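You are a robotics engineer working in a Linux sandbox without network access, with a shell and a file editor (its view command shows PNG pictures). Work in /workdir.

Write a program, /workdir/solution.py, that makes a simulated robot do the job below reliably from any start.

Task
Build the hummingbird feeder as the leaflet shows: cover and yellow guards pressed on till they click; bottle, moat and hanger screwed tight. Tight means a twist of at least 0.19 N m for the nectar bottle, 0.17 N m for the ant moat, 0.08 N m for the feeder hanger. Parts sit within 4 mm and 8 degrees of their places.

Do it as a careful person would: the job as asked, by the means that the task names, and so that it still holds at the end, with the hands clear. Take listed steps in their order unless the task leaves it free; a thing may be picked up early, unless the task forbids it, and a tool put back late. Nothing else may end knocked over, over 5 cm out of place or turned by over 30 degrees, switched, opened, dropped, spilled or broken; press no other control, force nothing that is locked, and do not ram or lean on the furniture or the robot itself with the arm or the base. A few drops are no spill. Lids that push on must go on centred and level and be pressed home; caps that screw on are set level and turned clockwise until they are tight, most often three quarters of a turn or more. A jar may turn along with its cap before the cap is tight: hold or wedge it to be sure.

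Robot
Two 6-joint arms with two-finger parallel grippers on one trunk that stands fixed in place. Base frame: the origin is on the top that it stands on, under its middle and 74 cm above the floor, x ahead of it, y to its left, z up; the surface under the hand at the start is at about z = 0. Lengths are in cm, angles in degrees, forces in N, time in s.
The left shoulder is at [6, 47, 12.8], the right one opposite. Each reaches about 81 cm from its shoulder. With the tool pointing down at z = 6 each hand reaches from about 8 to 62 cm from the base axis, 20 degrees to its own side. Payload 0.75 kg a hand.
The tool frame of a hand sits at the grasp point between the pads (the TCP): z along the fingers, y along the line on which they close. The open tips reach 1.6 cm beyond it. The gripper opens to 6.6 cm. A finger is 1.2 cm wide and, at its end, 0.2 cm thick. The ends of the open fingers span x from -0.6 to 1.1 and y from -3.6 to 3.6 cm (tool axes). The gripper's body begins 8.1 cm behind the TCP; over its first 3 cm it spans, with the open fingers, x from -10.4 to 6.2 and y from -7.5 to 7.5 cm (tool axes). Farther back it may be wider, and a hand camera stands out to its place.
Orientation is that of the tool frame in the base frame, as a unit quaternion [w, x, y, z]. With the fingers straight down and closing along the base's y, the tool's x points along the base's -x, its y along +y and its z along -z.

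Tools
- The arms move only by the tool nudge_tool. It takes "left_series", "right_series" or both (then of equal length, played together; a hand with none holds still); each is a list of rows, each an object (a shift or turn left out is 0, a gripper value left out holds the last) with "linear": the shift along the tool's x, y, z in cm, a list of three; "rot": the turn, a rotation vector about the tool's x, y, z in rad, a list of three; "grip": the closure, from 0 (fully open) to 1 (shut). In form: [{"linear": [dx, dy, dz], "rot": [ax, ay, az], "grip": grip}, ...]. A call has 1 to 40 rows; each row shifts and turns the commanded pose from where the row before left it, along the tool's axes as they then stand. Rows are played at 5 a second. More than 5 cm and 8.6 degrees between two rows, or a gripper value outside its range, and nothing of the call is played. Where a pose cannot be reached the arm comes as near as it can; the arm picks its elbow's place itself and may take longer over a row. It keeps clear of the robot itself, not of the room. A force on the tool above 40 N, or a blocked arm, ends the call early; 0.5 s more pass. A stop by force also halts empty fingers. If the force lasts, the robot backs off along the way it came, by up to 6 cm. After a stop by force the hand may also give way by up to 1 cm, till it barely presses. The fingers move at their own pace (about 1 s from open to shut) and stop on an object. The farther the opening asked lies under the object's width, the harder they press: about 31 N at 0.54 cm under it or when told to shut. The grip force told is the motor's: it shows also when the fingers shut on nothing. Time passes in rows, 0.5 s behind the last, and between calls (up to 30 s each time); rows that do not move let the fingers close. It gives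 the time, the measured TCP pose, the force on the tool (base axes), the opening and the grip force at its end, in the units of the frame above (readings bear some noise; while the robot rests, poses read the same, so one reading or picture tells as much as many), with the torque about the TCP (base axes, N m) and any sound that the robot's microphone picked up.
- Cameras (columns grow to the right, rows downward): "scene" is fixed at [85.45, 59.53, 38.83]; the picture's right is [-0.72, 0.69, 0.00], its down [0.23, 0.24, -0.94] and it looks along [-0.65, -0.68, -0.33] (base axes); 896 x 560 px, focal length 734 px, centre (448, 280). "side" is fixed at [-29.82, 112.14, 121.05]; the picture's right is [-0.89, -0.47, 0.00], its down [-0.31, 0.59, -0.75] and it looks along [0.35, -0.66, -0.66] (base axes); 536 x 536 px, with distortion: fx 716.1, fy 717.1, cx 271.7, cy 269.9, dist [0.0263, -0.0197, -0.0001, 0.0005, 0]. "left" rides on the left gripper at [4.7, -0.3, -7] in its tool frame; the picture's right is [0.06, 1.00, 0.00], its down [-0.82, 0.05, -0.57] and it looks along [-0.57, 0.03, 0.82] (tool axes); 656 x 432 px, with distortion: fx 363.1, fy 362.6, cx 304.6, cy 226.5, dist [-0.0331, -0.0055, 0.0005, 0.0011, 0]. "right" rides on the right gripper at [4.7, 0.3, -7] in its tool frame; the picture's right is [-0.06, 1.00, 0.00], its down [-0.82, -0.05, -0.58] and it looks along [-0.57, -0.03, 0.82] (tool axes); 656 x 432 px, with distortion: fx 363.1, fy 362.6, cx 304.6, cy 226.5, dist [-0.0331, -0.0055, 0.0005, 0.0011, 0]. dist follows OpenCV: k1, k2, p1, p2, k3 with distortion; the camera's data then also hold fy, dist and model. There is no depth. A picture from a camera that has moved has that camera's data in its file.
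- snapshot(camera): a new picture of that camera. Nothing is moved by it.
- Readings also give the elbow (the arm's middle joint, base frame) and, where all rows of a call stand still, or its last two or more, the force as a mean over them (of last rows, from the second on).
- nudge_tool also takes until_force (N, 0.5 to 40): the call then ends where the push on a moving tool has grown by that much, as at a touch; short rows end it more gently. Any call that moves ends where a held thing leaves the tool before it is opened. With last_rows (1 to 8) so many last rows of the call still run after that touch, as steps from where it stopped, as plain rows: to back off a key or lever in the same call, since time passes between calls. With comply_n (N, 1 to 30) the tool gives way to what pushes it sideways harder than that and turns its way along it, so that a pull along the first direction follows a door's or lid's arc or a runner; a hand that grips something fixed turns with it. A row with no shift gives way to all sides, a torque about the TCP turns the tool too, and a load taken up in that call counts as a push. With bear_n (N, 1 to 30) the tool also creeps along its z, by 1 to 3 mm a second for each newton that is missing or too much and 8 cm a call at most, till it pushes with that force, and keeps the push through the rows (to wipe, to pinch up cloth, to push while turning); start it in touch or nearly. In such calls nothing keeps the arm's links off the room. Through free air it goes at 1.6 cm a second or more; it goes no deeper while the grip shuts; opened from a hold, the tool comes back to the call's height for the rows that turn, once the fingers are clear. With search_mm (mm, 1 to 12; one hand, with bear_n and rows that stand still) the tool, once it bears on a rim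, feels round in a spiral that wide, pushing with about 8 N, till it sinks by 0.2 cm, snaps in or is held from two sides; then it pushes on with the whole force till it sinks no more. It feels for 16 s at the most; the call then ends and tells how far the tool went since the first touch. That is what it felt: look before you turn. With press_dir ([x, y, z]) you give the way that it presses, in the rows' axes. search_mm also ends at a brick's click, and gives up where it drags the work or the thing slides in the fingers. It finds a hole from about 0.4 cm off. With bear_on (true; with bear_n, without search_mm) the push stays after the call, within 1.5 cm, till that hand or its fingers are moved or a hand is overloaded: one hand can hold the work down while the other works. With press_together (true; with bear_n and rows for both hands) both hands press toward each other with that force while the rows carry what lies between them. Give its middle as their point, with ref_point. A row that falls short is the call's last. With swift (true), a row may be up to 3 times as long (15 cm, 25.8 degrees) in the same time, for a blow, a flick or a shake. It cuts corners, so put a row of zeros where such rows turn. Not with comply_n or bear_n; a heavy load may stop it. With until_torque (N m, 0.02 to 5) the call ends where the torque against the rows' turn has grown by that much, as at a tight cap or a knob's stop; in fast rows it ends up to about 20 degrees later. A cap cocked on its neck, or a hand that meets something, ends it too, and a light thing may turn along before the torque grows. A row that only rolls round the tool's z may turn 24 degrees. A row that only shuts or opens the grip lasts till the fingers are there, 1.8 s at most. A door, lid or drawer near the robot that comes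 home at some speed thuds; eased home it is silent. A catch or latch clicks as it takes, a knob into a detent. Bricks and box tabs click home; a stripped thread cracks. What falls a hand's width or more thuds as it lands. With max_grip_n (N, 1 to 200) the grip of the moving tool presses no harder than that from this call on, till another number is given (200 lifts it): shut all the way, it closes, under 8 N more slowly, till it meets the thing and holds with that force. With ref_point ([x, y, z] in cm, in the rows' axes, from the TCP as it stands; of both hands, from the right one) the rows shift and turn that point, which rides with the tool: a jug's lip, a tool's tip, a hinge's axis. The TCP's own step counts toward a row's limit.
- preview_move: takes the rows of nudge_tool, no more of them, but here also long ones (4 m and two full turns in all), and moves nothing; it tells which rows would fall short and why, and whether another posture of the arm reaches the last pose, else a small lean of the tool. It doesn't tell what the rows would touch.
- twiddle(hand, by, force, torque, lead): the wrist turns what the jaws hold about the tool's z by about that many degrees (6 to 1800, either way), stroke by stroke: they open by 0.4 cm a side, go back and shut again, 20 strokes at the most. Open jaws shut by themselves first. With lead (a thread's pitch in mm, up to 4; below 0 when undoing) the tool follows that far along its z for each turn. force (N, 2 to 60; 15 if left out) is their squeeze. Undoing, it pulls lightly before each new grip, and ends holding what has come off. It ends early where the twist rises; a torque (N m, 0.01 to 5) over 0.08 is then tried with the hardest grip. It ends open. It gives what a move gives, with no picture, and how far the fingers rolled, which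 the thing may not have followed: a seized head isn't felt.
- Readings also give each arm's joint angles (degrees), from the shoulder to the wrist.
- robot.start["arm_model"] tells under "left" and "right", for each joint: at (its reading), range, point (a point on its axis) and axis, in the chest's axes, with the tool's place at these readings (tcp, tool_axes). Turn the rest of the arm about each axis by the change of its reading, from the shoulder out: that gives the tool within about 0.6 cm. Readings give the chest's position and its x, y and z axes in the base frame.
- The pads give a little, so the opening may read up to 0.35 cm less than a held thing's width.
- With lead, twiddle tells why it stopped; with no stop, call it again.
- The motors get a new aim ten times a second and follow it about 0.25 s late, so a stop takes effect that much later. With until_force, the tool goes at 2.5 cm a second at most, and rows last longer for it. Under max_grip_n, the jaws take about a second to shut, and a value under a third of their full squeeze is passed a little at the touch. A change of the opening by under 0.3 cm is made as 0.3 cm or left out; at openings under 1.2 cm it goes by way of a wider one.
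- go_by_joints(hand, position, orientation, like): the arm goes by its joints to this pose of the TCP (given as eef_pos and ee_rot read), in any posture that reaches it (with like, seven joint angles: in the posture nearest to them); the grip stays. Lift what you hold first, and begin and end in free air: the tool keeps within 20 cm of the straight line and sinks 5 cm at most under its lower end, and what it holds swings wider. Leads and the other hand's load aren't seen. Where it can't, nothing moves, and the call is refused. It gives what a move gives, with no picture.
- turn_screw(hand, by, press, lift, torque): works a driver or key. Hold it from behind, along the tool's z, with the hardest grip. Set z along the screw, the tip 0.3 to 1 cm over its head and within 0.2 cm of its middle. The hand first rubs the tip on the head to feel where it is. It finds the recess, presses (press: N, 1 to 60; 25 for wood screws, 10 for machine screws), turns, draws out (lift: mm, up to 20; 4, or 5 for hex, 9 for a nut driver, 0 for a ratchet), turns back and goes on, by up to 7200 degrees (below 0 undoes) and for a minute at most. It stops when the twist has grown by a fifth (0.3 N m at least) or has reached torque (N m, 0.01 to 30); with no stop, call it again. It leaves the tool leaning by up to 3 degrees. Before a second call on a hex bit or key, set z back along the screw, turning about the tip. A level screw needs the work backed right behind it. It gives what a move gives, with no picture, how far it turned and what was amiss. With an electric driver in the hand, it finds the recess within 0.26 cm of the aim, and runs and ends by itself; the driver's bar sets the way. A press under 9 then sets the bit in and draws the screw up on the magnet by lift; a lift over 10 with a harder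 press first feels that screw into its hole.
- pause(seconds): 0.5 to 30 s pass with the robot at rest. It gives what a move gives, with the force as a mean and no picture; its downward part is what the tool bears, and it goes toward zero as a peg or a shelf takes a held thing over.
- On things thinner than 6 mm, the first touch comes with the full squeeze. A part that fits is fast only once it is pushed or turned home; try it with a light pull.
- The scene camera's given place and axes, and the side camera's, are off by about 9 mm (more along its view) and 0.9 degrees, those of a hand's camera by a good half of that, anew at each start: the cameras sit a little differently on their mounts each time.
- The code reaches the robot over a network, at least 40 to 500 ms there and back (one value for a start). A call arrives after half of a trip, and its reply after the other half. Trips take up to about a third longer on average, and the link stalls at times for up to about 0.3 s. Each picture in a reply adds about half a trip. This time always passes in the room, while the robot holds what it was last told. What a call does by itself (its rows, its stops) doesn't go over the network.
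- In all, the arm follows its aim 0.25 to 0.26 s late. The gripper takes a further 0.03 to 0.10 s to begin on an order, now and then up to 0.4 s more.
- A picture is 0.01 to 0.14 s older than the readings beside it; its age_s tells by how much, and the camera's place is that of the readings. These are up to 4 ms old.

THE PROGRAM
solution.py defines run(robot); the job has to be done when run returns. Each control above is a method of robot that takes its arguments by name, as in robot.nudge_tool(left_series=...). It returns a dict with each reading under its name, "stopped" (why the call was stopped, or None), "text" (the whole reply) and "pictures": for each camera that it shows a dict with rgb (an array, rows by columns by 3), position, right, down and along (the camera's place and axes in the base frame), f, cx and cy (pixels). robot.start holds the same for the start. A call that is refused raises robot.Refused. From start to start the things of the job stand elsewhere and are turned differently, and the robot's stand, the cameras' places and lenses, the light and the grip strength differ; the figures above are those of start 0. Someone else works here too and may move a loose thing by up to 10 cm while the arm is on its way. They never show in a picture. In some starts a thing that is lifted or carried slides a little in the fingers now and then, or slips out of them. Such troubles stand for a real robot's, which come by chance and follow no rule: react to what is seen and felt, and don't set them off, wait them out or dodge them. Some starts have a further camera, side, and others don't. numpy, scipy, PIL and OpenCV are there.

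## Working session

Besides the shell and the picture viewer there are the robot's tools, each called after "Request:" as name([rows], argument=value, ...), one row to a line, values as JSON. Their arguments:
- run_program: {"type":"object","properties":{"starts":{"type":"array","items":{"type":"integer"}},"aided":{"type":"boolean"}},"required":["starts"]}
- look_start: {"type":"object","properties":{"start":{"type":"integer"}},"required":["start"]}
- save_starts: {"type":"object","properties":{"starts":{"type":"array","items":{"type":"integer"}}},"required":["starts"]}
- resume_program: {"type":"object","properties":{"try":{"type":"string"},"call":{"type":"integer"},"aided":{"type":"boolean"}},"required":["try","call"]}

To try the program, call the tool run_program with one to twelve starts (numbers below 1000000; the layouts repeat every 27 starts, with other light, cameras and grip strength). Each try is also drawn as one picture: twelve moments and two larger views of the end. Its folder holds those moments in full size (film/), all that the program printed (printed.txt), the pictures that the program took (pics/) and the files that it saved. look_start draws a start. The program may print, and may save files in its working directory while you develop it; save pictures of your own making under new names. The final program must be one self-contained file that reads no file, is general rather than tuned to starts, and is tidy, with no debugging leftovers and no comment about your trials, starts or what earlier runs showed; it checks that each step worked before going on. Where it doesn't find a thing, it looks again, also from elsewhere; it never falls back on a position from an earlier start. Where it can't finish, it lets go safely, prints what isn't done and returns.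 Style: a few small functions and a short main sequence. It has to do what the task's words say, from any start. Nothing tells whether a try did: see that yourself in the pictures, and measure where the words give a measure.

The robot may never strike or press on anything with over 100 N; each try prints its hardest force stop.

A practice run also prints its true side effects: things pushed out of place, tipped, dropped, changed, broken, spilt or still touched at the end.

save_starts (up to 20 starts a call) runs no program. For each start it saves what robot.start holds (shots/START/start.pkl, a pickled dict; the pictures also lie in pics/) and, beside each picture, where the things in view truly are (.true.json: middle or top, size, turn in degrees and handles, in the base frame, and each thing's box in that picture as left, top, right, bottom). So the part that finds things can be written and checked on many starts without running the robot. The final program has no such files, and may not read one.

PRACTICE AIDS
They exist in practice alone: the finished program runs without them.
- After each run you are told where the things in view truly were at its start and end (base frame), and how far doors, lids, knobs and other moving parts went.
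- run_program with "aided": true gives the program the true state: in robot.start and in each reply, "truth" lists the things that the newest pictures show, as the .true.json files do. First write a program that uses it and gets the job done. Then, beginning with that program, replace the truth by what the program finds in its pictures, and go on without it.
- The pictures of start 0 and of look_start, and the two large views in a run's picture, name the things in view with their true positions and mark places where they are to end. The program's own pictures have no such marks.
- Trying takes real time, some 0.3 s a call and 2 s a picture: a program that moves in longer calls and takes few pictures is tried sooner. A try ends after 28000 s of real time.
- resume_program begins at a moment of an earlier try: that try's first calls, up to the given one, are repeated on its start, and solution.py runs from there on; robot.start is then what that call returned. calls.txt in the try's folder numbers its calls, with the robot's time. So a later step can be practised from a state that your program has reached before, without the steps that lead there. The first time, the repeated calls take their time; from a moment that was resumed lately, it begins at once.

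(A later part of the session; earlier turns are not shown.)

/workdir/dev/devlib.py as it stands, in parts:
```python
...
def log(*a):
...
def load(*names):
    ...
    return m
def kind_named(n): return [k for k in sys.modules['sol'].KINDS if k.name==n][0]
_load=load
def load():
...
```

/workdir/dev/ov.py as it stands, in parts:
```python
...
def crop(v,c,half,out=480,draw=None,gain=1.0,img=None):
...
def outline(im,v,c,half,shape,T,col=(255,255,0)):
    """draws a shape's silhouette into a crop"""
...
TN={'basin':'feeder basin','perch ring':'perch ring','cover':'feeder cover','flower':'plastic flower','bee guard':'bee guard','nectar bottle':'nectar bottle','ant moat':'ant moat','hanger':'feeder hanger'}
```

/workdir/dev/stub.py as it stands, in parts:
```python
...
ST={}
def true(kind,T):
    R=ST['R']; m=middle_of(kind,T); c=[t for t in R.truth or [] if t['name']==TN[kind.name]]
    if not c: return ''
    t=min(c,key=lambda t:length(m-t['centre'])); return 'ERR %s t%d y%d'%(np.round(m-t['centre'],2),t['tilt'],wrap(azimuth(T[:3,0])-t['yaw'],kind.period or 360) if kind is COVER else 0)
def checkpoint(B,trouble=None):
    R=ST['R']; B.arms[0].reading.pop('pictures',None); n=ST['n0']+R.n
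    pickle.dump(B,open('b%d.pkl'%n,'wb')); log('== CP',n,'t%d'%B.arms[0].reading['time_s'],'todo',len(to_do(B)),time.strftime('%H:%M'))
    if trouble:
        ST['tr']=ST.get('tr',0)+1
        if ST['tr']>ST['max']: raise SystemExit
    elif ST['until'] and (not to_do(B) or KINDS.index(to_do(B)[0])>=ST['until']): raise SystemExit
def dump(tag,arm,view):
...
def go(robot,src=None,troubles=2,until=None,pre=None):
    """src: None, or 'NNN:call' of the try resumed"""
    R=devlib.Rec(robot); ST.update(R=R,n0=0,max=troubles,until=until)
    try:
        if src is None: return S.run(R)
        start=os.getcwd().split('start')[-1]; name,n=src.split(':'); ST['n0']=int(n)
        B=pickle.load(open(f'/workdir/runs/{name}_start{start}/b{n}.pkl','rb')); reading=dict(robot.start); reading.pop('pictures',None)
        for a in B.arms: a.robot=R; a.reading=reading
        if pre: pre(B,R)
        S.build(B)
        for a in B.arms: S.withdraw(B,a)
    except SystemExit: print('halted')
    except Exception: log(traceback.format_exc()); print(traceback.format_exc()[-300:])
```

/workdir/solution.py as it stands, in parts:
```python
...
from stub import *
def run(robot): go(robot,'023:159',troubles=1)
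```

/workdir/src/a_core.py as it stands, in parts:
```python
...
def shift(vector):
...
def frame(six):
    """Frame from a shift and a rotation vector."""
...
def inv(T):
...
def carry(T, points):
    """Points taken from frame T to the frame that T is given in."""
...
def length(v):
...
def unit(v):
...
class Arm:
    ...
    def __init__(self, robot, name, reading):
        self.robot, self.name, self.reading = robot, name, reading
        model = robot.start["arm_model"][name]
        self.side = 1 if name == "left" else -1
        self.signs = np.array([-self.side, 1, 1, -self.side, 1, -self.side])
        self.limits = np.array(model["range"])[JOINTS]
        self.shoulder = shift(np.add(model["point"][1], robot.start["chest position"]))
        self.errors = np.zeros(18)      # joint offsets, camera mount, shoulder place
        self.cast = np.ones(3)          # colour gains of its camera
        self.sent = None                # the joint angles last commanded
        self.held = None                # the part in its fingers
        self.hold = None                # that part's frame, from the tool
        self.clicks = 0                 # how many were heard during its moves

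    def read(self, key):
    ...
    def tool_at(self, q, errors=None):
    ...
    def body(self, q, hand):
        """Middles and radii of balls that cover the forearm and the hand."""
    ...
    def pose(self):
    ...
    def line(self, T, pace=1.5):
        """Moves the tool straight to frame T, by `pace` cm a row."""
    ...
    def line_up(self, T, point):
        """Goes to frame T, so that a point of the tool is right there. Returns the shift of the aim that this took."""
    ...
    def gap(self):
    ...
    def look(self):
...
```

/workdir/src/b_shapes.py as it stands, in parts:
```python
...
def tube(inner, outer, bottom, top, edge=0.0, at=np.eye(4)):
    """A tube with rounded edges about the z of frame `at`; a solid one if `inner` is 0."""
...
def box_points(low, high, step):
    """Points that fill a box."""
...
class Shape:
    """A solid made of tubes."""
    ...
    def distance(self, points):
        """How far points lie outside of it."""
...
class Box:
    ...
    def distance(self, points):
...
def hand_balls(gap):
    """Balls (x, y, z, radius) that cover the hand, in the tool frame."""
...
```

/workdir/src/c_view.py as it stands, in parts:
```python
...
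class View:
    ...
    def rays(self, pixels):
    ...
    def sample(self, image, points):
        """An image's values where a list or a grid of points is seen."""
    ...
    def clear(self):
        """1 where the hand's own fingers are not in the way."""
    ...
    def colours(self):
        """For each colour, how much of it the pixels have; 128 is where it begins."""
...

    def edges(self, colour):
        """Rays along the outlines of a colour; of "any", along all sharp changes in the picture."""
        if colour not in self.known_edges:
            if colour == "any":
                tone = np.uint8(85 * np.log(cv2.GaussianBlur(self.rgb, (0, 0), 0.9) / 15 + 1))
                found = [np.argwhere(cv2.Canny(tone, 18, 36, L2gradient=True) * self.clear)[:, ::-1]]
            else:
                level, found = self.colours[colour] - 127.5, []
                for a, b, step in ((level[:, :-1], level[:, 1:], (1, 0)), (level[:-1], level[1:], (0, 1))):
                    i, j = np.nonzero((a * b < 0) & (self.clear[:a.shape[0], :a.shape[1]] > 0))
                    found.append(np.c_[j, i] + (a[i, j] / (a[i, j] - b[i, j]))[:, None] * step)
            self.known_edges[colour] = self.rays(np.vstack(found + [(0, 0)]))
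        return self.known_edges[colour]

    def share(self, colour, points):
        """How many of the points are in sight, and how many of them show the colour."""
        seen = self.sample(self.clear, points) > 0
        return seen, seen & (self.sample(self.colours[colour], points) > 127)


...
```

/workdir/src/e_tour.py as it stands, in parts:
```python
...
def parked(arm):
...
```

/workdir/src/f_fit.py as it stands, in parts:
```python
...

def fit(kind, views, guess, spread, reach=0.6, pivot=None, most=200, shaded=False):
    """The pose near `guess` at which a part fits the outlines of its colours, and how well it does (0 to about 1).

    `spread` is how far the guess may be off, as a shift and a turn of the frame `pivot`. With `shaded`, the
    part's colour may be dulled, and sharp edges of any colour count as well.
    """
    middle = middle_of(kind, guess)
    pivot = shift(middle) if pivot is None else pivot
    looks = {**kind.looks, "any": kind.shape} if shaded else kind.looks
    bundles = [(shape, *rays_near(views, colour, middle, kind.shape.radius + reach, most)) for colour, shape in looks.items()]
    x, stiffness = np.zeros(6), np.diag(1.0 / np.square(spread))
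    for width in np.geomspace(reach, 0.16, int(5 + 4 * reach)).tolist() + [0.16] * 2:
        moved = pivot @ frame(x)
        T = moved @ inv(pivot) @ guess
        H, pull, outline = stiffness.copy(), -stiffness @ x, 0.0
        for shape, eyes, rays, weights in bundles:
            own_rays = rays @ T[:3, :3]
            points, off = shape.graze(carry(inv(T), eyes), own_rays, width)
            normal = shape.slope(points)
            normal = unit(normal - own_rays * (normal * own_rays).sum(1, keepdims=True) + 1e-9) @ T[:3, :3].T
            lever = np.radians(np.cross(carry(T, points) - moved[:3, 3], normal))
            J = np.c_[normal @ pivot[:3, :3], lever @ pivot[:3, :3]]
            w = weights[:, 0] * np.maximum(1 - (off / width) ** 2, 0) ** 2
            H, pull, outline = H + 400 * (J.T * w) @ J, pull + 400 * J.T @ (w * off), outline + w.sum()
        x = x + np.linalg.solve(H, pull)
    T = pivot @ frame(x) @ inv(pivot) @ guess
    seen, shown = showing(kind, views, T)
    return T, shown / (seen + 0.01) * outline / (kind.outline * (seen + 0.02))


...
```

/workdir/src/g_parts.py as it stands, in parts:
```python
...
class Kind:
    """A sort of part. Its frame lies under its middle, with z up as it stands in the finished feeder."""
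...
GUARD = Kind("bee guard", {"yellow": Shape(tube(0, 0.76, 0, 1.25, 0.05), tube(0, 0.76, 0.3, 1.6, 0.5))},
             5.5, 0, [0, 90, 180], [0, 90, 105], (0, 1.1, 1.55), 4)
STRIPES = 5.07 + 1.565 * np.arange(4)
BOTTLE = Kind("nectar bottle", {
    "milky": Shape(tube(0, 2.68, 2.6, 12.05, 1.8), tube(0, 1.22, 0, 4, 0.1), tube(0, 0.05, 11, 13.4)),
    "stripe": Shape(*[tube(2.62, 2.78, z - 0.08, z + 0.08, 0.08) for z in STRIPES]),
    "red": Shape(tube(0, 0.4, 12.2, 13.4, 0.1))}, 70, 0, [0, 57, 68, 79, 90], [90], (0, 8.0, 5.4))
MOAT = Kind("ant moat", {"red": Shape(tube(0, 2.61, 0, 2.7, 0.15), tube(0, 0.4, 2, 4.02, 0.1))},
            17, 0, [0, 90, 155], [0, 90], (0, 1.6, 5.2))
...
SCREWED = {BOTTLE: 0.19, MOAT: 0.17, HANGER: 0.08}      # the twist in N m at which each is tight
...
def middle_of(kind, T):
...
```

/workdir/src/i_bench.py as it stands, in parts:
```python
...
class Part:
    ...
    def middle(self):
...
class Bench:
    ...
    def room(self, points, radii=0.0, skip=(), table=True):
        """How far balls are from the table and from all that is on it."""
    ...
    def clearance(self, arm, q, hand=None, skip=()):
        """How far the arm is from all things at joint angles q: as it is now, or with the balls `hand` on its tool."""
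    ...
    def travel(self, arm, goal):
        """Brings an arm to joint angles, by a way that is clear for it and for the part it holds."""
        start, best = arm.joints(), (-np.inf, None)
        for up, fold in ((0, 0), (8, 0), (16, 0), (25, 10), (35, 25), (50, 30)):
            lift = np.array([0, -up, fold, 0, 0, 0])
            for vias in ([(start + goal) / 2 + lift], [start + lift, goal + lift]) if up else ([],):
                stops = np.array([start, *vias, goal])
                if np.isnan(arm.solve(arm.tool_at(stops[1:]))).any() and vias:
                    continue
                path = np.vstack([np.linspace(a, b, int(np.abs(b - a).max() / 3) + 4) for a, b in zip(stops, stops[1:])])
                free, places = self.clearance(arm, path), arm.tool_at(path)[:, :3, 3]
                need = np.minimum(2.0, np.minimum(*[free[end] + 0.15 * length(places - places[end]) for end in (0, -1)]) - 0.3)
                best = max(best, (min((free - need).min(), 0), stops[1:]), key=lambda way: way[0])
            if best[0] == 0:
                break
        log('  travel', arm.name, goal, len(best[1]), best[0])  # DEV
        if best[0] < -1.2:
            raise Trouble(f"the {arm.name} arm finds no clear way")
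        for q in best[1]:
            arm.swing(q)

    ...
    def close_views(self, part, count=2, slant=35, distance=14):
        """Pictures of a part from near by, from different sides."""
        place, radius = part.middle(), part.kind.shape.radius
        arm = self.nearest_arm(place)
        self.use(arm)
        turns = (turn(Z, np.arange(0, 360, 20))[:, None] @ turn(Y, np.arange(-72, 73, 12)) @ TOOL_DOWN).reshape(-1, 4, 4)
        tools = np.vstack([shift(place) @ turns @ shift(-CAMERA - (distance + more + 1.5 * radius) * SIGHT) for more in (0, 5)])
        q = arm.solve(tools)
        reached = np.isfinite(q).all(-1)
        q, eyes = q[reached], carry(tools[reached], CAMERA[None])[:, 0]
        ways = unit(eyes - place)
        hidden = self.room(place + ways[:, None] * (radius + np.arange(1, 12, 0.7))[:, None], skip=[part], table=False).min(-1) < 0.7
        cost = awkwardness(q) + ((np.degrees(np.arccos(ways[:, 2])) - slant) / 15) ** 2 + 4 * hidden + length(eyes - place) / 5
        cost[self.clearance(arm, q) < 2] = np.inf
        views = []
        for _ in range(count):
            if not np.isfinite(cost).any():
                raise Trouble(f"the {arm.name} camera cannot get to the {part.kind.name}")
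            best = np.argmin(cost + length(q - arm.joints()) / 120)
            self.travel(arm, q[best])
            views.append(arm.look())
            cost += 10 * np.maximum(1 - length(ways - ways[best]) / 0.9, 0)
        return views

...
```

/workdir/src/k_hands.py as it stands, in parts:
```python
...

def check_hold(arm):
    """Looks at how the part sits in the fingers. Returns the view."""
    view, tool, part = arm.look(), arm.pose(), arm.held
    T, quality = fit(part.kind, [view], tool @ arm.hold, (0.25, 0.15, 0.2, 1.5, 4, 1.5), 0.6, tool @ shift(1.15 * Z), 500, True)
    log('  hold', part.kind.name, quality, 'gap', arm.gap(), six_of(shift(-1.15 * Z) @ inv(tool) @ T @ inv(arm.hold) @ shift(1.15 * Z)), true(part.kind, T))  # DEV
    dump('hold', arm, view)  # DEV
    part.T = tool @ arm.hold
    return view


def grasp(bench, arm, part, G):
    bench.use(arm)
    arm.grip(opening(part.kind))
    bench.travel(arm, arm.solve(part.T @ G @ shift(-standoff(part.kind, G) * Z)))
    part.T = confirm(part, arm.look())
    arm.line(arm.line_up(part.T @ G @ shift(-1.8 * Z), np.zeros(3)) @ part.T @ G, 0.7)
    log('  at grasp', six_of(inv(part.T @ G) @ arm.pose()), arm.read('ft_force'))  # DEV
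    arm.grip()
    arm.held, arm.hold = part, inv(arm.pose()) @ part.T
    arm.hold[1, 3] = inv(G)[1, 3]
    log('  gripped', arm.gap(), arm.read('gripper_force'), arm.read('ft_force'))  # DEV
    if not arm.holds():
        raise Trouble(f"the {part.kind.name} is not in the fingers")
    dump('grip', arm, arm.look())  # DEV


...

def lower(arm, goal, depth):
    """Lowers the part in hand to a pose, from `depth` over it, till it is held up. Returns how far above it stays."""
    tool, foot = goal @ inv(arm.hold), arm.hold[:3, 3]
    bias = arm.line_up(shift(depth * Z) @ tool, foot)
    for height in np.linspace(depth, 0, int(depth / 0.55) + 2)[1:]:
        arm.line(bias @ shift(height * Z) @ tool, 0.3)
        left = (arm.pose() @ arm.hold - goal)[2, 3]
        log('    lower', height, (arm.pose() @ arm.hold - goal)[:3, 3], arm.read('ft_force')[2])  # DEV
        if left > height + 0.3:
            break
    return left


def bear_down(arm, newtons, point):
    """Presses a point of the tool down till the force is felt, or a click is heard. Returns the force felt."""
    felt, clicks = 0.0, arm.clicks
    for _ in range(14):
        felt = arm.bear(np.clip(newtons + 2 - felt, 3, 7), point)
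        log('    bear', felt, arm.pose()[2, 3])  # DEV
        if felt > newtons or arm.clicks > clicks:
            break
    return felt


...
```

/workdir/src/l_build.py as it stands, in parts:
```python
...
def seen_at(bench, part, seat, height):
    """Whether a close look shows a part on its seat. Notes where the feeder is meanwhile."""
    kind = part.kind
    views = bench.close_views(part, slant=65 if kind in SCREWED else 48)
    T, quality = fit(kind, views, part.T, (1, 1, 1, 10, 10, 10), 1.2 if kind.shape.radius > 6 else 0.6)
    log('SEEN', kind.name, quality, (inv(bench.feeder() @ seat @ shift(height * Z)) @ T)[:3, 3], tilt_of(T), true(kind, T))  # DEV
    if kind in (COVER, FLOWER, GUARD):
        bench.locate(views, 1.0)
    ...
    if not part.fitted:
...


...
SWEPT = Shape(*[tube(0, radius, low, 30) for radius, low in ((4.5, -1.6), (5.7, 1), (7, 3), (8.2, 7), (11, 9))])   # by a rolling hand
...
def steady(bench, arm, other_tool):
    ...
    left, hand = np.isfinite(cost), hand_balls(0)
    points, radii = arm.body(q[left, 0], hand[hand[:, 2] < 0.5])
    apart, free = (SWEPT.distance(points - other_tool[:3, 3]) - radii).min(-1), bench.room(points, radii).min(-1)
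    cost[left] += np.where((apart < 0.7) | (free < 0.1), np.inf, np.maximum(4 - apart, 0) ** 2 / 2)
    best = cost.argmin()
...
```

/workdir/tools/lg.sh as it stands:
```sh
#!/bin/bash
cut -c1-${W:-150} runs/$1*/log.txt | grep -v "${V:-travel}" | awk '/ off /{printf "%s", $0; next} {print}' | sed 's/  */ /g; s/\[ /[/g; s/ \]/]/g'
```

```bash
cd /workdir; grep -A1 "^--- 53[1-4] " runs/024_start28/calls_full.txt | grep "^---" | cut -c1-170; ls runs/024_start28/film; cat > dev/holdview.py <<'EOF'
from ov import *
from stub import *
def load_d(f):
    D=pickle.load(open(f,'rb')); return D
if __name__=='__main__':
    ims=[]
    for f in sys.argv[1:]:
        D=load_d(f); v=D['view']; k=D['kind']; T=D['tool']@D['hold']; c=middle_of(k,T); half=min(k.shape.radius*1.15,5)
        T2,q=fit(k,[v],T,(0.25,0.15,0.2,1.5,4,1.5),0.6,D['tool']@shift(1.15*Z),500,True)
        im=crop(v,c,half,400,gain=1.3); outline(im,v,c,half,k.shape,T); outline(im,v,c,half,k.shape,T2,(255,0,255)); ims.append(im)
    while len(ims)%3: ims.append(ims[0]*0)
    cv2.imwrite('/workdir/view/m.png',np.vstack([np.hstack(ims[i:i+3]) for i in range(0,len(ims),3)]))
EOF
ls runs/024_start28/d | tr '\n' ' '; cd dev; F=($(ls ../runs/024_start28/d/*)); n=${#F[@]}; python3 holdview.py ${F[0]} ${F[1]} ${F[2]} ${F[$((n-5))]} ${F[$((n-4))]} ${F[$((n-3))]}
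```

```text
--- 531 go_by_joints {'hand': 'right', 'position': [23.189227069360292, -45.75467063000275, 24.528542900435177], 'orientation': [-0.01398526957943307, 0.00665423216279090
--- 532 nudge_tool {'left_series': [{'grip': 1.0}]}
--- 533 go_by_joints {'hand': 'left', 'position': [17.699883121806813, -8.738348143108489, 7.9819414057367695], 'orientation': [-0.13223842842198757, 0.828607545252023, -
--- 534 nudge_tool {'left_series': [{'linear': [-0.19189824323282778, -0.3700418379902146, 1.574815369069313], 'rot': [0.003722922284873126, -0.013472932493127424, -0.005
00_116s.png
01_144s.png
02_170s.png
03_210s.png
04_248s.png
05_309s.png
06_363s.png
07_448s.png
08_525s.png
09_647s.png
10_756s.png
11_937s.png
0177_grip.pkl 0180_hold.pkl 0183_hold.pkl 0217_grip.pkl 0220_hold.pkl 0223_hold.pkl 0258_grip.pkl 0261_hold.pkl 0265_hold.pkl 0302_grip.pkl 0305_hold.pkl 0308_hold.pkl 0343_grip.pkl 0346_hold.pkl 0350_hold.pkl 0387_grip.pkl 0390_hold.pkl 0393_hold.pkl 0428_grip.pkl 0431_hold.pkl 0435_hold.pkl 0471_grip.pkl 0474_hold.pkl 0478_hold.pkl 0513_grip.pkl 0516_hold.pkl 0521_hold.pkl 0527_hold.pkl 0533_hold.pkl 0542_hold.pkl 0546_hold.pkl 0658_grip.pkl 0661_hold.pkl 0666_hold.pkl 0735_grip.pkl 0738_hold.pkl 0741_hold.pkl 0747_hold.pkl 0753_hold.pkl 
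```

View /workdir/view/m.png

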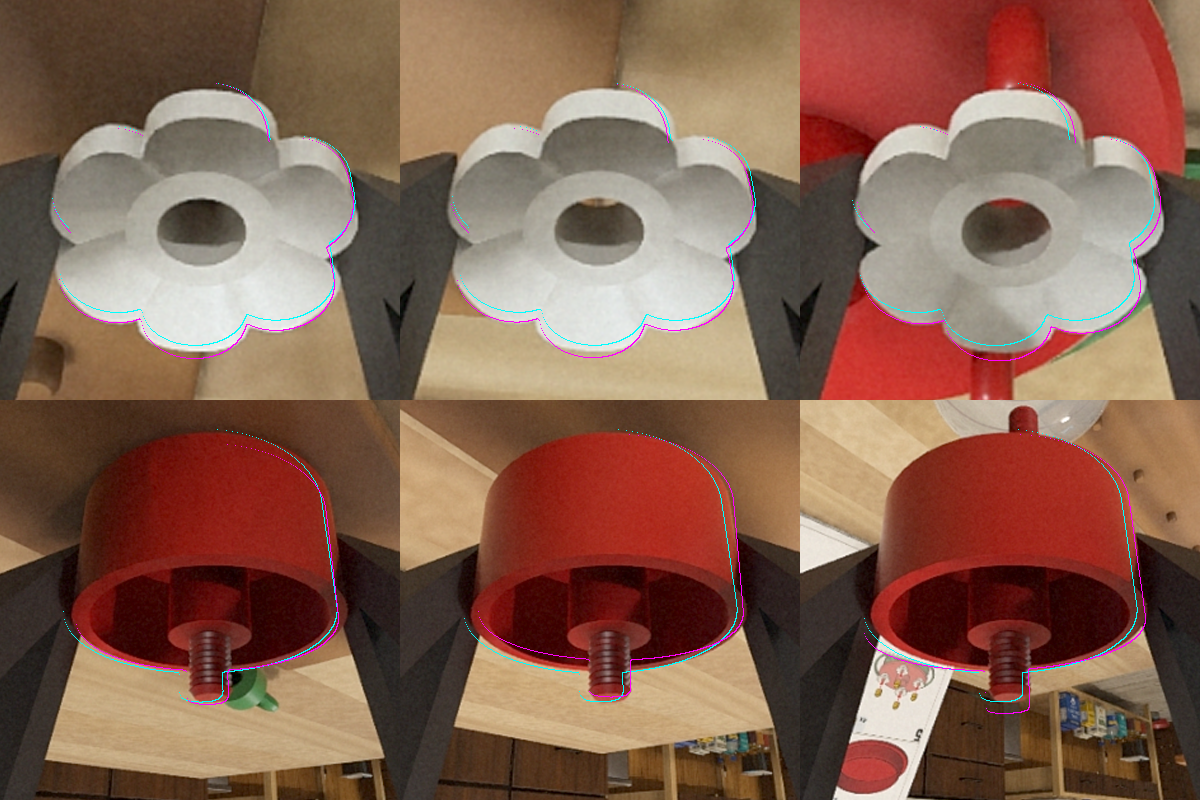

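```bash
cd /workdir; grep -A22 "^--- 533 " runs/024_start28/calls_full.txt | grep "left_joint\|left_elbow\|left_eef_pos\|leant\|time_s"; grep -A2 "^steady" runs/024_start28/log.txt | cut -c1-120; cd dev; python3 - <<'EOF'
from stub import *
B=pickle.load(open('../runs/024_start28/b683.pkl','rb')); a=B.arms[0]
q1=np.array([float(x) for x in open('../runs/024_start28/log.txt').read().split('steady [')[1].split('travel left [')[1].split(']')[0].split()]); q0=parked(a)
for s in (0.6,0.7,0.8,0.9,1):
    q=q0+s*(q1-q0); P,r=a.body(q,hand_balls(0)); 
    print(s,[round(float((sh.distance(carry(inv(T),P))-r).min()),1) for sh,T in B.fixtures[:4]],P[:6][[0,5]].round(0).tolist())
EOF
```

```text
time_s: 799.4
left_eef_pos: [17.78, -8.17, 6.88]
left_joint angles: [93.3, 45.9, 0.0, 62.2, -50.1, 77.6, -121.1]
left_elbow: [4.5, 21.4, 29.4]
the left forearm leant on something, up to 5 N
time_s: 800.9
steady [-89.22  49.19  62.19  52.14  72.58 120.82] 52.00 2.10 2.81
  travel right [  0.59 -34.1  118.63   3.39  98.28   1.34] 1 0
  travel left [-93.36  46.    62.11  50.65  77.66 121.25] 1 0
0.6 [21.2, 24.3, 17.3, 48.5] [[13.0, 36.0, 41.0], [29.0, 11.0, 36.0]]
0.7 [22.2, 18.3, 16.7, 42.6] [[13.0, 32.0, 38.0], [24.0, 5.0, 33.0]]
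0.8 [25.1, 11.4, 16.4, 36.2] [[11.0, 28.0, 36.0], [18.0, -1.0, 29.0]]
0.9 [29.3, 4.1, 16.2, 28.7] [[8.0, 24.0, 33.0], [11.0, -5.0, 25.0]]
1 [34.7, -2.5, 16.4, 22.1] [[4.0, 21.0, 29.0], [2.0, -7.0, 20.0]]
```

```bash
cd /workdir; rm -f view/m.png; python3 tools/mont.py view/m.png 2 0.9 runs/024_start28/film/11_937s.png runs/024_start28/film/10_756s.png
```

```text
(no output)
```

View /workdir/view/m.png

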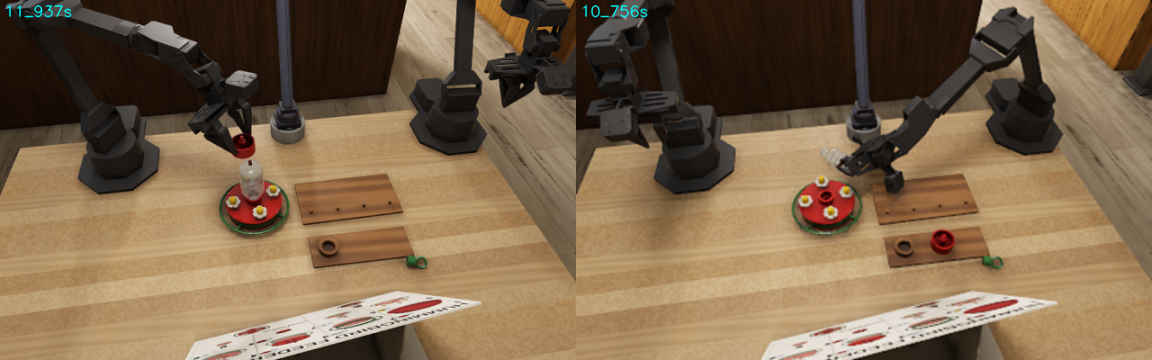

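```bash
cd /workdir; cat > dev/fric.py <<'EOF'
import re,sys,glob,numpy as np,ast
np.set_printoptions(precision=2,suppress=True,linewidth=200)
for d in sys.argv[1:]:
    blocks=open(d+'/calls_full.txt').read().split('--- ')[1:]; res={'left':[],'right':[]}; last={}
    for b,nx in zip(blocks,blocks[1:]):
        J={h:np.array(ast.literal_eval(m.group(1)))[[0,1,3,4,5,6]] for h in res for m in [re.search(h+r'_joint angles: (\[.*\])',b)] if m}
        if ' go_by_joints ' in b[:25] and ' pause ' in nx[:20]:
            h=re.search(r"'hand': '(\w+)'",b).group(1); like=np.array(ast.literal_eval(re.search(r"'like': (\[.*?\])",b).group(1)))[[0,1,3,4,5,6]]
            q=np.array(ast.literal_eval(re.search(h+r'_joint angles: (\[.*\])',nx).group(1)))[[0,1,3,4,5,6]]
            if h in last: res[h].append((np.sign(like-last[h]),q-like))
        last.update(J)
    for h,r in res.items():
        s,e=np.array(r).transpose(1,0,2); fr=np.array([np.linalg.lstsq(np.c_[s[:,j],np.ones(len(s))],e[:,j],rcond=None)[0] for j in range(6)])
        print(d[-2:],h[0],len(s),'fr',fr[:,0],'off',fr[:,1],'sd',(e-s*fr[:,0]-fr[:,1]).std(0)[:3])
EOF
python3 dev/fric.py runs/024_start28 runs/022_start28 runs/010_start27 runs/007_start{27,28,29,30,31,32,33}
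```

```text
28 l 36 fr [ 0.02 -0.05 -0.11 -0.06  0.06  0.01] off [ 0.02  0.14 -0.08  0.02  0.03 -0.04] sd [0.11 0.09 0.13]
28 r 61 fr [-0.04 -0.06 -0.01 -0.07  0.04 -0.03] off [ 0.01  0.15 -0.13 -0.04  0.05 -0.05] sd [0.14 0.12 0.19]
28 l 26 fr [ 0.06 -0.01 -0.03 -0.02  0.07 -0.07] off [ 0.02  0.18 -0.15 -0.02  0.03  0.  ] sd [0.11 0.07 0.12]
28 r 37 fr [-0.09 -0.07 -0.03 -0.07  0.07 -0.07] off [-0.01  0.14 -0.08 -0.02  0.01 -0.07] sd [0.14 0.09 0.14]
27 l 17 fr [ 0.03 -0.04 -0.07 -0.05  0.03 -0.06] off [-0.02  0.14 -0.14  0.    0.05 -0.07] sd [0.06 0.09 0.12]
27 r 10 fr [ 0.07 -0.09 -0.06 -0.09  0.05  0.09] off [-0.15  0.13 -0.08  0.13  0.01 -0.07] sd [0.17 0.09 0.17]
27 l 13 fr [ 0.02  0.04 -0.   -0.05  0.05  0.02] off [ 0.04  0.12 -0.07 -0.03  0.02 -0.08] sd [0.13 0.1  0.12]
27 r 13 fr [-0.08 -0.04 -0.    0.03  0.05  0.04] off [ 0.    0.11 -0.03  0.06 -0.   -0.09] sd [0.12 0.08 0.12]
28 l 13 fr [ 0.03  0.01  0.01 -0.01  0.02  0.02] off [ 0.04  0.13 -0.14 -0.01  0.03  0.06] sd [0.12 0.09 0.14]
28 r 13 fr [-0.07  0.01  0.05 -0.04  0.14  0.  ] off [ 0.01  0.12 -0.08 -0.02 -0.02  0.  ] sd [0.1  0.07 0.13]
29 l 13 fr [-0.02  0.05  0.04  0.08  0.06 -0.03] off [ 0.02  0.16 -0.11 -0.03 -0.01  0.01] sd [0.11 0.1  0.11]
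29 r 13 fr [-0.05  0.09  0.07  0.02  0.12  0.  ] off [ 0.02  0.07 -0.06 -0.06 -0.11 -0.03] sd [0.12 0.08 0.08]
30 l 13 fr [-0.13 -0.02 -0.1  -0.1   0.11 -0.05] off [ 0.    0.1  -0.04 -0.08 -0.02 -0.02] sd [0.13 0.1  0.12]
30 r 13 fr [ 0.05  0.02  0.02  0.07  0.12 -0.04] off [ 0.05  0.16 -0.1   0.02  0.02 -0.07] sd [0.15 0.09 0.15]
31 l 13 fr [-0.03  0.    0.07  0.04  0.07 -0.02] off [-0.01  0.11 -0.06  0.   -0.01 -0.12] sd [0.15 0.09 0.1 ]
31 r 13 fr [-0.09  0.03  0.07 -0.05  0.14  0.  ] off [ 0.05  0.19 -0.13 -0.06 -0.04  0.  ] sd [0.12 0.06 0.12]
32 l 13 fr [ 0.01  0.01  0.08  0.04  0.12 -0.04] off [ 0.03  0.09 -0.05 -0.01 -0.1   0.03] sd [0.15 0.07 0.08]
32 r 13 fr [0.03 0.05 0.02 0.05 0.09 0.06] off [ 0.02  0.13 -0.07 -0.04 -0.04 -0.01] sd [0.11 0.12 0.12]
33 l 13 fr [ 0.06  0.03 -0.01  0.05  0.15  0.11] off [ 0.03  0.08 -0.04 -0.03 -0.   -0.06] sd [0.13 0.08 0.1 ]
33 r 13 fr [-0.06  0.02  0.12  0.05  0.11 -0.03] off [ 0.06  0.15 -0.14 -0.02 -0.02 -0.03] sd [0.1  0.11 0.12]
```

```bash
cd /workdir; python3 - <<'EOF'
def sub(p,a,b):
    s=open(p).read(); assert a in s,(p,a); open(p,'w').write(s.replace(a,b))
p='src/c_view.py'; s=open(p).read()
old=s[s.index("    def edges(self"):s.index("    def share(")]
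new='''    def edges(self, colour):
        """Rays along the outlines of a colour."""
        if colour not in self.known_edges:
            level, found = self.colours[colour] - 127.5, [(0, 0)]
            for a, b, step in ((level[:, :-1], level[:, 1:], (1, 0)), (level[:-1], level[1:], (0, 1))):
                i, j = np.nonzero((a * b < 0) & (self.clear[:a.shape[0], :a.shape[1]] > 0))
                found.append(np.c_[j, i] + (a[i, j] / (a[i, j] - b[i, j]))[:, None] * step)
            self.known_edges[colour] = self.rays(np.vstack(found))
        return self.known_edges[colour]

    def creases(self):
        """An image of all sharp changes in the picture: their directions as unit vectors of twice the angle, 0 elsewhere."""
        tone = np.uint8(85 * np.log(cv2.GaussianBlur(self.rgb, (0, 0), 1.2) / 15 + 1))
        x, y = [cv2.Sobel(tone, cv2.CV_32F, *order) for order in ((1, 0), (0, 1))]
        sharp = (cv2.Canny(tone, 10, 22, L2gradient=True) > 0) * self.clear
        return unit(np.dstack([(x * x - y * y).sum(-1), (2 * x * y).sum(-1) + 1e-3])) * sharp[..., None]

'''
open(p,'w').write(s.replace(old,new))
p='src/f_fit.py'
sub(p,", pivot=None, most=200, shaded=False):",", most=200):")
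sub(p,'''    `spread` is how far the guess may be off, as a shift and a turn of the frame `pivot`. With `shaded`, the
    part's colour may be dulled, and sharp edges of any colour count as well.
''','''    `spread` is how far the guess may be off, as a shift and a turn about the part's middle.
''')
sub(p,'''    pivot = shift(middle) if pivot is None else pivot
    looks = {**kind.looks, "any": kind.shape} if shaded else kind.looks
''','''    pivot = shift(middle)
''')
sub(p,"in looks.items()]","in kind.looks.items()]")
sub(p,"J = np.c_[normal @ pivot[:3, :3], lever @ pivot[:3, :3]]","J = np.c_[normal, lever]")
open(p,'a').write('''

PAD = shift(1.15 * Z)               # the middle of the pads, in the tool frame


def slide_between(first, view, shape, hold):
    """How a shape, gripped at `hold`, has moved in the tool frame between two pictures; and how alike it looks in them."""
    tool, before, after = first.arm.tool_at(first.q) @ PAD, first.creases(), view.creases()
    i, j = np.nonzero(before.any(-1))
    depths = length(carry(tool @ inv(PAD) @ hold, shape.middle[None]) - first.eye) + shape.radius * np.linspace(-1.1, 1.1, 70)
    points = carry(inv(tool), first.eye + first.rays(np.c_[j, i])[:, None] * depths[:, None])
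    outside = shape.distance(carry(inv(hold) @ PAD, points))
    on = np.flatnonzero(outside.min(1) < 0.1)
    on = on[::len(on) // 400 + 1]
    points, ways = points[on, np.maximum(outside[on], 0.03).argmin(1)], before[i[on], j[on]]
    best = np.zeros(6)
    for blur, step, count in ((3.0, 0.15, 9), (1.5, 0.05, 4), (1.0, 0.02, 3)):
        tries = best + step * box_points([-count] * 3, [count] * 3, 1) @ [[1, 0, 0, 0, 0, 0], [0, 0, 1, 0, 0, 0], [0, 0, 0, 0, 20, 0]]
        field = cv2.GaussianBlur(after, (0, 0), blur) * 2.5 * blur
        likeness = np.einsum("tpk,pk->t", first.sample(field, carry(tool @ frame(tries), points)), ways) / max(len(on), 1)
        pick = np.argmax(likeness - length(tries / [1, 1, 1, 1, 20, 1]) * 0.15 / blur)
        best = tries[pick]
    log('   slide', best[[0, 2, 4]], likeness[pick], len(on))  # DEV
    return PAD @ frame(best) @ inv(PAD), likeness[pick]
''')
EOF
cat > dev/slidetest.py <<'EOF'
from stub import *
for r in sys.argv[1:]:
  for f in sorted(glob.glob(f'/workdir/runs/{r}*/d/*.pkl')):
    D=pickle.load(open(f,'rb'))
    if D['tag']=='grip': F=D; print('\n',F['kind'].name,end=' '); continue
    S.log=lambda *a: print('%s %.2f %d'%(a[1],a[2],a[3]),end=' | ')
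    t=time.time(); slide_between(F['view'],D['view'],F['kind'].shape,F['hold'])
print(time.time()-t)
EOF
cd dev; python3 slidetest.py 024 | sed 's/  */ /g'
```

```text
 flower [0. 0. 0.] 0.70 312 | [0. 0. 0.] 0.50 312 | 
 flower [0. 0. 0.] 0.68 364 | [0.02 0. 0.8 ] 0.60 364 | 
 flower [0. 0. 0.] 0.55 399 | [0. 0. 0.] 0.45 399 | 
 flower [0. 0. 0.] 0.60 321 | [0. 0. 0.] 0.43 321 | 
 bee guard [0. 0. 0.] 0.41 349 | [0. 0. 0.] 0.36 349 | 
 bee guard [0. 0. 0.] 0.41 361 | [0. 0. 0.] 0.37 361 | 
 bee guard [0. 0. 0.] 0.34 346 | [0. 0. 0.] 0.29 346 | 
 bee guard [0. 0. 0.] 0.38 326 | [0.01 0.02 1.2 ] 0.17 326 | 
 nectar bottle [0. 0. 0.] 0.79 381 | [0. 0. 0.] 0.59 381 | [0. 0. 0.] 0.59 381 | [0. 0. 0.] 0.57 381 | [0. 0. 0.] 0.57 381 | [0. 0. 0.] 0.66 381 | 
 nectar bottle [0. 0. 0.] 0.77 385 | [0. 0. 0.] 0.59 385 | 
 ant moat [-0.11 0.09 -1. ] 0.11 393 | [-0.01 0.01 0. ] 0.13 393 | [ 0. -0. 0.] 0.12 393 | [-0.03 0.03 0. ] 0.11 393 | 0.41911864280700684
```

```bash
cd /workdir; python3 - <<'EOF'
def sub(p,a,b):
    s=open(p).read(); assert a in s,(p,a); open(p,'w').write(s.replace(a,b))
sub('src/c_view.py',"tone = np.uint8(85 * np.log(cv2.GaussianBlur(self.rgb, (0, 0), 1.2) / 15 + 1))","tone = np.uint8(110 * np.log(cv2.GaussianBlur(self.rgb, (0, 0), 1.4) / 30 + 1))")
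sub('src/c_view.py',"cv2.Canny(tone, 10, 22,","cv2.Canny(tone, 10, 20,")
EOF
cd dev; python3 slidetest.py 024 | sed 's/  */ /g' | tail -7; python3 - <<'EOF'
from stub import *
ims=[]
for n in ('0471_grip','0478_hold','0735_grip','0738_hold'):
    v=pickle.load(open(f'../runs/024_start28/d/{n}.pkl','rb'))['view']; im=v.rgb[...,::-1].copy(); im[v.creases().any(-1)]=(255,255,0); ims.append(im[20:330,130:500])
cv2.imwrite('/workdir/view/m.png',np.hstack(ims))
EOF
```

```text
 bee guard [0. 0. 0.] 0.48 282 | [0. 0. 0.] 0.45 282 | 
 bee guard [0. 0. 0.] 0.51 298 | [0. 0. 0.] 0.43 298 | 
 bee guard [-0. 0. -0.] 0.40 296 | [ 0.06 -0.06 1.8 ] 0.31 296 | 
 bee guard [0. 0. 0.] 0.43 273 | [-0. 0.05 1.6 ] 0.25 273 | 
 nectar bottle [0. 0. 0.] 0.71 387 | [0. 0. 0.] 0.54 387 | [0. 0. 0.] 0.53 387 | [0. 0. 0.] 0.54 387 | [0. 0. 0.] 0.53 387 | [0. 0. 0.] 0.65 387 | 
 nectar bottle [0. 0. 0.] 0.70 381 | [0. 0. 0.] 0.56 381 | 
 ant moat [0. 0. 0.] 0.21 392 | [0. 0. 0.] 0.21 392 | [0. 0. 0.] 0.20 392 | [0. 0. 0.] 0.18 392 | 0.3336801528930664
```

View /workdir/view/m.png

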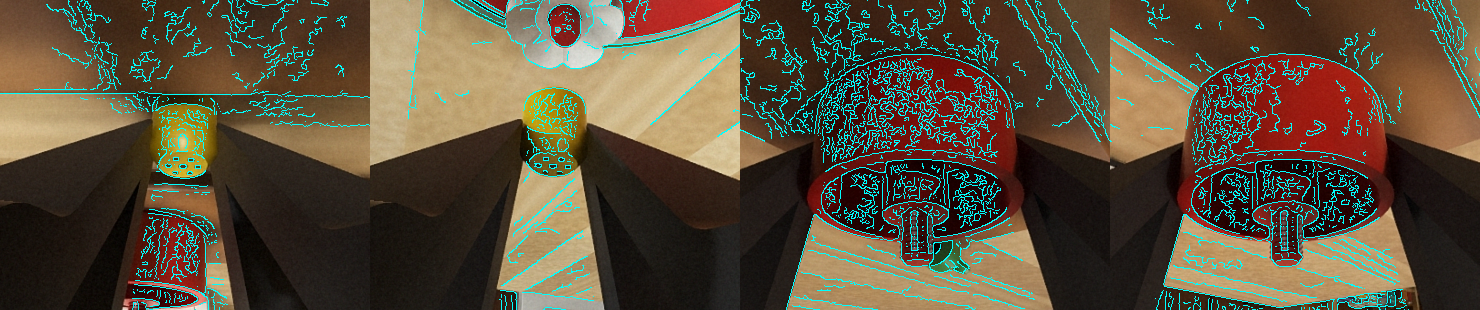

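```bash
cd /workdir; python3 - <<'EOF'
def sub(p,a,b):
    s=open(p).read(); assert a in s,(p,a); open(p,'w').write(s.replace(a,b))
p='src/c_view.py'
sub(p,"their directions as unit vectors of twice the angle, 0 elsewhere","their directions as vectors of twice the angle, 0 elsewhere")
sub(p,"        return unit(np.dstack([(x * x - y * y).sum(-1), (2 * x * y).sum(-1) + 1e-3])) * sharp[..., None]",
"        ways = np.dstack([(x * x - y * y).sum(-1), (2 * x * y).sum(-1)])\n        return ways * (sharp / (length(ways) + 800))[..., None]")
p='src/f_fit.py'
sub(p,"i, j = np.nonzero(before.any(-1))","i, j = np.nonzero(length(before) > 0.5)")
p='src/k_hands.py'; s=open(p).read()
old=s[s.index("def check_hold"):s.index("def grasp(")]
new='''def check_hold(arm):
    """Looks at whether the part has slid in the fingers, and notes how. Returns the view."""
    view, part, (first, hold) = arm.look(), arm.held, arm.gripped
    slide, likeness = slide_between(first, view, part.kind.shape, hold)
    arm.hold = slide @ hold
    part.T = arm.pose() @ arm.hold
    log('  hold', part.kind.name, 'gap', arm.gap(), true(part.kind, part.T))  # DEV
    dump('hold', arm, view)  # DEV
    return view


'''
s=s.replace(old,new).replace("    dump('grip', arm, arm.look())  # DEV","    arm.gripped = arm.look(), arm.hold\n    dump('grip', arm, arm.gripped[0])  # DEV")
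old=s[s.index("def lower("):s.index("def bear_down(")]
new='''def lower(arm, goal, depth):
    """Lowers the part in hand to a pose, from `depth` over it, unless it is held up. Returns how far above it stays."""
    tool, foot = goal @ inv(arm.hold), arm.hold[:3, 3]
    bias = arm.line_up(shift(depth * Z) @ tool, foot)
    unloaded = arm.read("ft_force")[2]
    for height in [*np.linspace(depth, 0, int(depth / 0.55) + 2)[1:], -0.25, -0.5]:
        arm.line(bias @ shift(height * Z) @ tool, 0.3)
        left, push = (arm.pose() @ arm.hold - goal)[2, 3], arm.read("ft_force")[2] - unloaded
        log('    lower', height, (arm.pose() @ arm.hold - goal)[:3, 3], push)  # DEV
        if left < 0.2 or (left > height + 0.25 and push > 6):
            break
    return left


'''
s=s.replace(old,new); open(p,'w').write(s)
sub('src/a_core.py',"        self.clicks = 0 ","        self.gripped = None             # the view and that frame when the part was gripped\n        self.clicks = 0 ")
sub('src/g_parts.py','''    "red": Shape(tube(0, 0.4, 12.2, 13.4, 0.1))}, 70, 0, [0, 57, 68, 79, 90], [90], (0, 8.0, 5.4))
''','''    **STUD.looks}, 70, 0, [0, 57, 68, 79, 90], [90], (0, 8.0, 5.4))
''')
sub('src/g_parts.py','STRIPES = ','STUD = Kind("bottle\'s stud", {"red": Shape(tube(0, 0.4, 12.2, 13.4, 0.1))}, 3.5, 0, [0], [0], None)\nSTRIPES = ')
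p='src/l_build.py'
sub(p,'''    kind = part.kind
    views = bench.close_views(part, slant=65 if kind in SCREWED else 48)
    T, quality = fit(kind, views, part.T, (1, 1, 1, 10, 10, 10), 1.2 if kind.shape.radius > 6 else 0.6)
''','''    kind = STUD if part.kind is BOTTLE else part.kind
    views = bench.close_views(Part(kind, part.T), slant=65 if part.kind in SCREWED else 48)
    tilt = {STUD: 0.001, GUARD: 1}.get(kind, 10)
    T, quality = fit(kind, views, part.T, (1, 1, 1, tilt, tilt, 10), 0.6 if kind.count > 1 else 1.2)
''')
sub(p,'''    apart, free = (SWEPT.distance(points - other_tool[:3, 3]) - radii).min(-1), bench.room(points, radii).min(-1)
''','''    apart = (SWEPT.distance(points - other_tool[:3, 3]) - radii).min(-1)
    free = np.minimum(bench.room(points, radii).min(-1), bench.clearance(arm, q[left, 1], hand) - 1)
''')
sub(p,"points, radii = arm.body(q[left, 0], hand[hand[:, 2] < 0.5])","points, radii = arm.body(q[left, 0], hand[hand[:, 2] < 0.5])")
sub('src/i_bench.py',"        if best[0] < -1.2:","        if best[0] < -1.2 or self.clearance(arm, goal) < -0.5:")
sub('src/i_bench.py',"(radius + np.arange(1, 12, 0.7))[:, None], skip=[part], table=False)","(radius + np.arange(1.2, 12, 0.7))[:, None], table=False)")
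sub('dev/stub.py',"t['name']==TN[kind.name]]","t['name']==TN.get(kind.name)]")
sub('dev/stub.py',"    R=ST['R']; m=middle_of(kind,T);","    kind=BOTTLE if kind is STUD else kind\n    R=ST['R']; m=middle_of(kind,T);")
sub('dev/stub.py',"    pickle.dump(B,open('b%d.pkl'%n,'wb'));","    for a in B.arms:\n        if not a.held: a.gripped=None\n    pickle.dump(B,open('b%d.pkl'%n,'wb'));")
sub('dev/devlib.py',"for k in sys.modules['sol'].KINDS if","for k in sys.modules['sol'].KINDS+[sys.modules['sol'].STUD] if")
EOF
cd dev; python3 slidetest.py 024 | sed 's/  */ /g' | tail -9; cd ..; sed -i "s/go(robot,'023:159',troubles=1)/go(robot,'024:683',troubles=1)/" solution.py
```

```text
 flower [0. 0. 0.] 0.50 331 | [0. 0. 0.] 0.40 331 | 
 flower [0. 0. 0.] 0.58 267 | [0. 0. 0.] 0.41 267 | 
 bee guard [0. 0. 0.] 0.51 238 | [0. 0. 0.] 0.46 238 | 
 bee guard [0. 0. 0.] 0.50 245 | [0. 0. 0.] 0.45 245 | 
 bee guard [0. 0. 0.] 0.43 247 | [ 0.06 -0.06 1.8 ] 0.32 247 | 
 bee guard [0. 0. 0.] 0.41 355 | [0.01 0.04 1.8 ] 0.24 355 | 
 nectar bottle [0. 0. 0.] 0.63 400 | [0. 0. 0.] 0.50 400 | [0. 0. 0.] 0.50 400 | [0. 0. 0.] 0.49 400 | [0. 0. 0.] 0.49 400 | [0. 0. 0.] 0.58 400 | 
 nectar bottle [0. 0. 0.] 0.73 363 | [0. 0. 0.] 0.61 363 | 
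 ant moat [0. 0. 0.] 0.49 388 | [0. 0. 0.] 0.42 388 | [0. 0. 0.] 0.43 388 | [0. 0. 0.] 0.43 388 | 0.26278114318847656
```

Request:
resume_program(try="024_start28", call=683, aided=true)

```text
start 28: the program ran to its end; ended at 1247 s after 239 calls; force stops 0; side effects: none; picture: runs/025_start28/film.png
truly, at the start (base frame, cm): feeder basin middle [27.2, -13.3, 1.5], turned -91.0 degrees; perch ring middle [28.1, -33.2, 0.8], turned -89.0 degrees; plastic flower middle [18.9, 20.7, 0.8], turned -163.0 degrees; plastic flower middle [30.5, 14.3, 1.5], turned -90.0 degrees; plastic flower middle [26.6, 22.9, 1.5], turned 32.0 degrees; plastic flower middle [37.9, -6.9, 0.8], turned 76.0 degrees; feeder cover middle [44.5, -24.0, 1.6], turned -90.0 degrees; bee guard middle [9.7, -1.9, 0.8], turned -109.0 degrees; bee guard middle [28.6, -3.5, 0.8], turned -95.0 degrees; bee guard middle [11.8, -11.7, 0.8], turned 131.0 degrees; bee guard middle [34.6, 13.3, 0.8], turned -152.0 degrees; nectar bottle middle [20.9, 33.3, 2.7], turned 42.0 degrees; ant moat middle [41.5, 11.7, 2.7], turned -91.0 degrees; feeder hanger middle [47.6, 21.6, 1.1], turned 160.0 degrees; flower board middle [27.0, 11.0, 0.8], turned -90.0 degrees; bottle board middle [41.5, 10.5, 1.2], turned -91.0 degrees
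truly, at the end (base frame, cm): feeder basin middle [26.5, -11.0, 1.5], turned -87.0 degrees; perch ring middle [26.6, -11.0, 1.5], turned -35.0 degrees; plastic flower middle [21.7, -11.9, 4.4], turned 179.0 degrees; plastic flower middle [27.5, -15.9, 4.4], turned -66.0 degrees; plastic flower middle [25.6, -6.1, 4.4], turned -3.0 degrees; plastic flower middle [31.4, -10.0, 4.4], turned 86.0 degrees; feeder cover middle [26.5, -11.0, 4.0], turned -34.0 degrees; bee guard middle [25.6, -6.1, 5.6], turned -117.0 degrees; bee guard middle [31.4, -10.0, 5.6], turned -110.0 degrees; bee guard middle [21.6, -12.0, 5.6], turned 119.0 degrees; bee guard middle [27.5, -15.9, 5.6], turned 147.0 degrees; nectar bottle middle [26.5, -11.0, 10.3], turned 127.0 degrees; ant moat middle [26.5, -11.0, 17.9], turned -141.0 degrees; feeder hanger middle [47.6, 21.6, 1.1], turned 160.0 degrees; bottle board middle [41.5, 10.5, 1.2], turned -91.0 degrees; flower board middle [27.0, 11.1, 0.8], turned -90.0 degrees
Trouble: the nectar bottle is not where it was.
Trouble: the hanger is not where it was.
halted
```

```bash
cd /workdir; W=135 V="stock\|calib\|travel\| off \|at grasp\|gripped\|goal" tools/lg.sh 025 | cut -c1-125
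```

```text
 locate cover 0.37 [0.16 0.14 -0.01] ERR [0.65 0.2 0.01] t0 y0
steady [-48.22 50.94 63.02 -68.88 69.3 60.49] 60.00 2.18 3.20
 bear 8.09 5.08
 bear 13.59 5.09
 bear 18.70 5.07
 bear 19.95 5.07
 bear 21.91 5.07
 confirm nectar bottle 0.22 [0.06 0.05 0.01 0. 0. 0.09] ERR [0.63 0.29 0.01] t0 y0
TROUBLE the nectar bottle is not where it was
== CP 703 t813 todo 3 00:57
 locate cover 0.42 [-0. 0.02 -0.01] ERR [0.61 0.2 0.01] t0 y-1
 locate cover 0.47 [-0.02 0.09 -0.] ERR [0.59 0.29 0.02] t0 y-1
steady [-81.46 30.74 103.93 -72.68 -27.89 -85.34] 60.00 2.17 3.41
 bear 8.29 4.67
 bear 13.80 4.65
 bear 17.50 4.66
 bear 20.02 4.65
 confirm nectar bottle 0.32 [0.07 -0.07 0.01 0. 0. -0.06] ERR [0.58 0.29 0.01] t0 y0
 [137 twiddle] the twist at the wrist rose to the torque asked for | fingers rolled: 711.0 | strokes: 7 | stopped: the twist 
 twiddled [0.38 0.67 -0.06] 6.60
SEEN bottle's stud 1.22 [-0.66 0.74 0.05] 0.00 ERR [0.6 0.18 0.05] t0 y0
== CP 831 t1028 todo 2 01:04
inspect ant moat 0.77 moved [0.04 -0.04 0.01] tilt 0.00 at [41.98 11.95 2.72] ERR [0.48 0.25 0.02] t0 y0
plan ant moat left pitch -30 cost 1.31 stop None
 confirm ant moat 1.04 [0.06 -0.03 -0. 0. 0. -0.] ERR [0.54 0.27 0.02] t0 y0
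 slide [0. 0. 0.] 0.47 369
 hold ant moat gap 4.94 ERR [0.45 0.35 0.01] t0 y0
 slide [0. 0. 0.] 0.36 369
 hold ant moat gap 4.94 ERR [0.5 0.17 0.06] t0 y0
 lower 0.50 [0.06 -0.05 0.48] 0.20
 lower 0.00 [0.02 -0.08 0.43] 1.70
 lower -0.25 [-0.03 -0.12 -0.15] 3.70
 bear 4.42 18.82
 left at 16.24 0
SEEN ant moat 0.66 [0.01 -0.09 -0.14] 3.66 ERR [0.54 0.23 0.06] t0 y0
== CP 871 t1076 todo 2 01:05
 locate cover 0.38 [-0.02 0.15 -0.02] ERR [0.53 0.25 0.01] t0 y-4
steady [-56.4 31.76 90.31 -56.11 31.54 -59.45] 44.00 1.14 3.59
 bear 9.59 4.99
 bear 14.07 4.95
 bear 19.20 4.94
 bear 19.98 4.94
 bear 21.91 4.93
 confirm ant moat 0.81 [0.07 0.01 -0.01 0. -0. 0.16] ERR [0.5 0.25 0.2] t0 y0
 [218 twiddle] | fingers rolled: 1000.0 | strokes: 7
 twiddled [0.15 -0.16 -1.39] 6.58
 [219 twiddle] the twist at the wrist rose to the torque asked for | fingers rolled: 71.0 | strokes: 3 | stopped: the twist a
 twiddled [0.07 0.11 -1.2] 6.55
SEEN ant moat 0.70 [-0.44 0.51 0.14] 1.33 ERR [0.6 0.24 0.05] t0 y0
== CP 915 t1237 todo 1 01:14
inspect hanger 0.27 moved [0.08 -0.06 0.01] tilt 81.46 at [47.02 19.4 1.34] ERR [-0.58 -2.2 0.24] t90 y0
TROUBLE the hanger is not where it was
== CP 922 t1246 todo 1 01:14
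```

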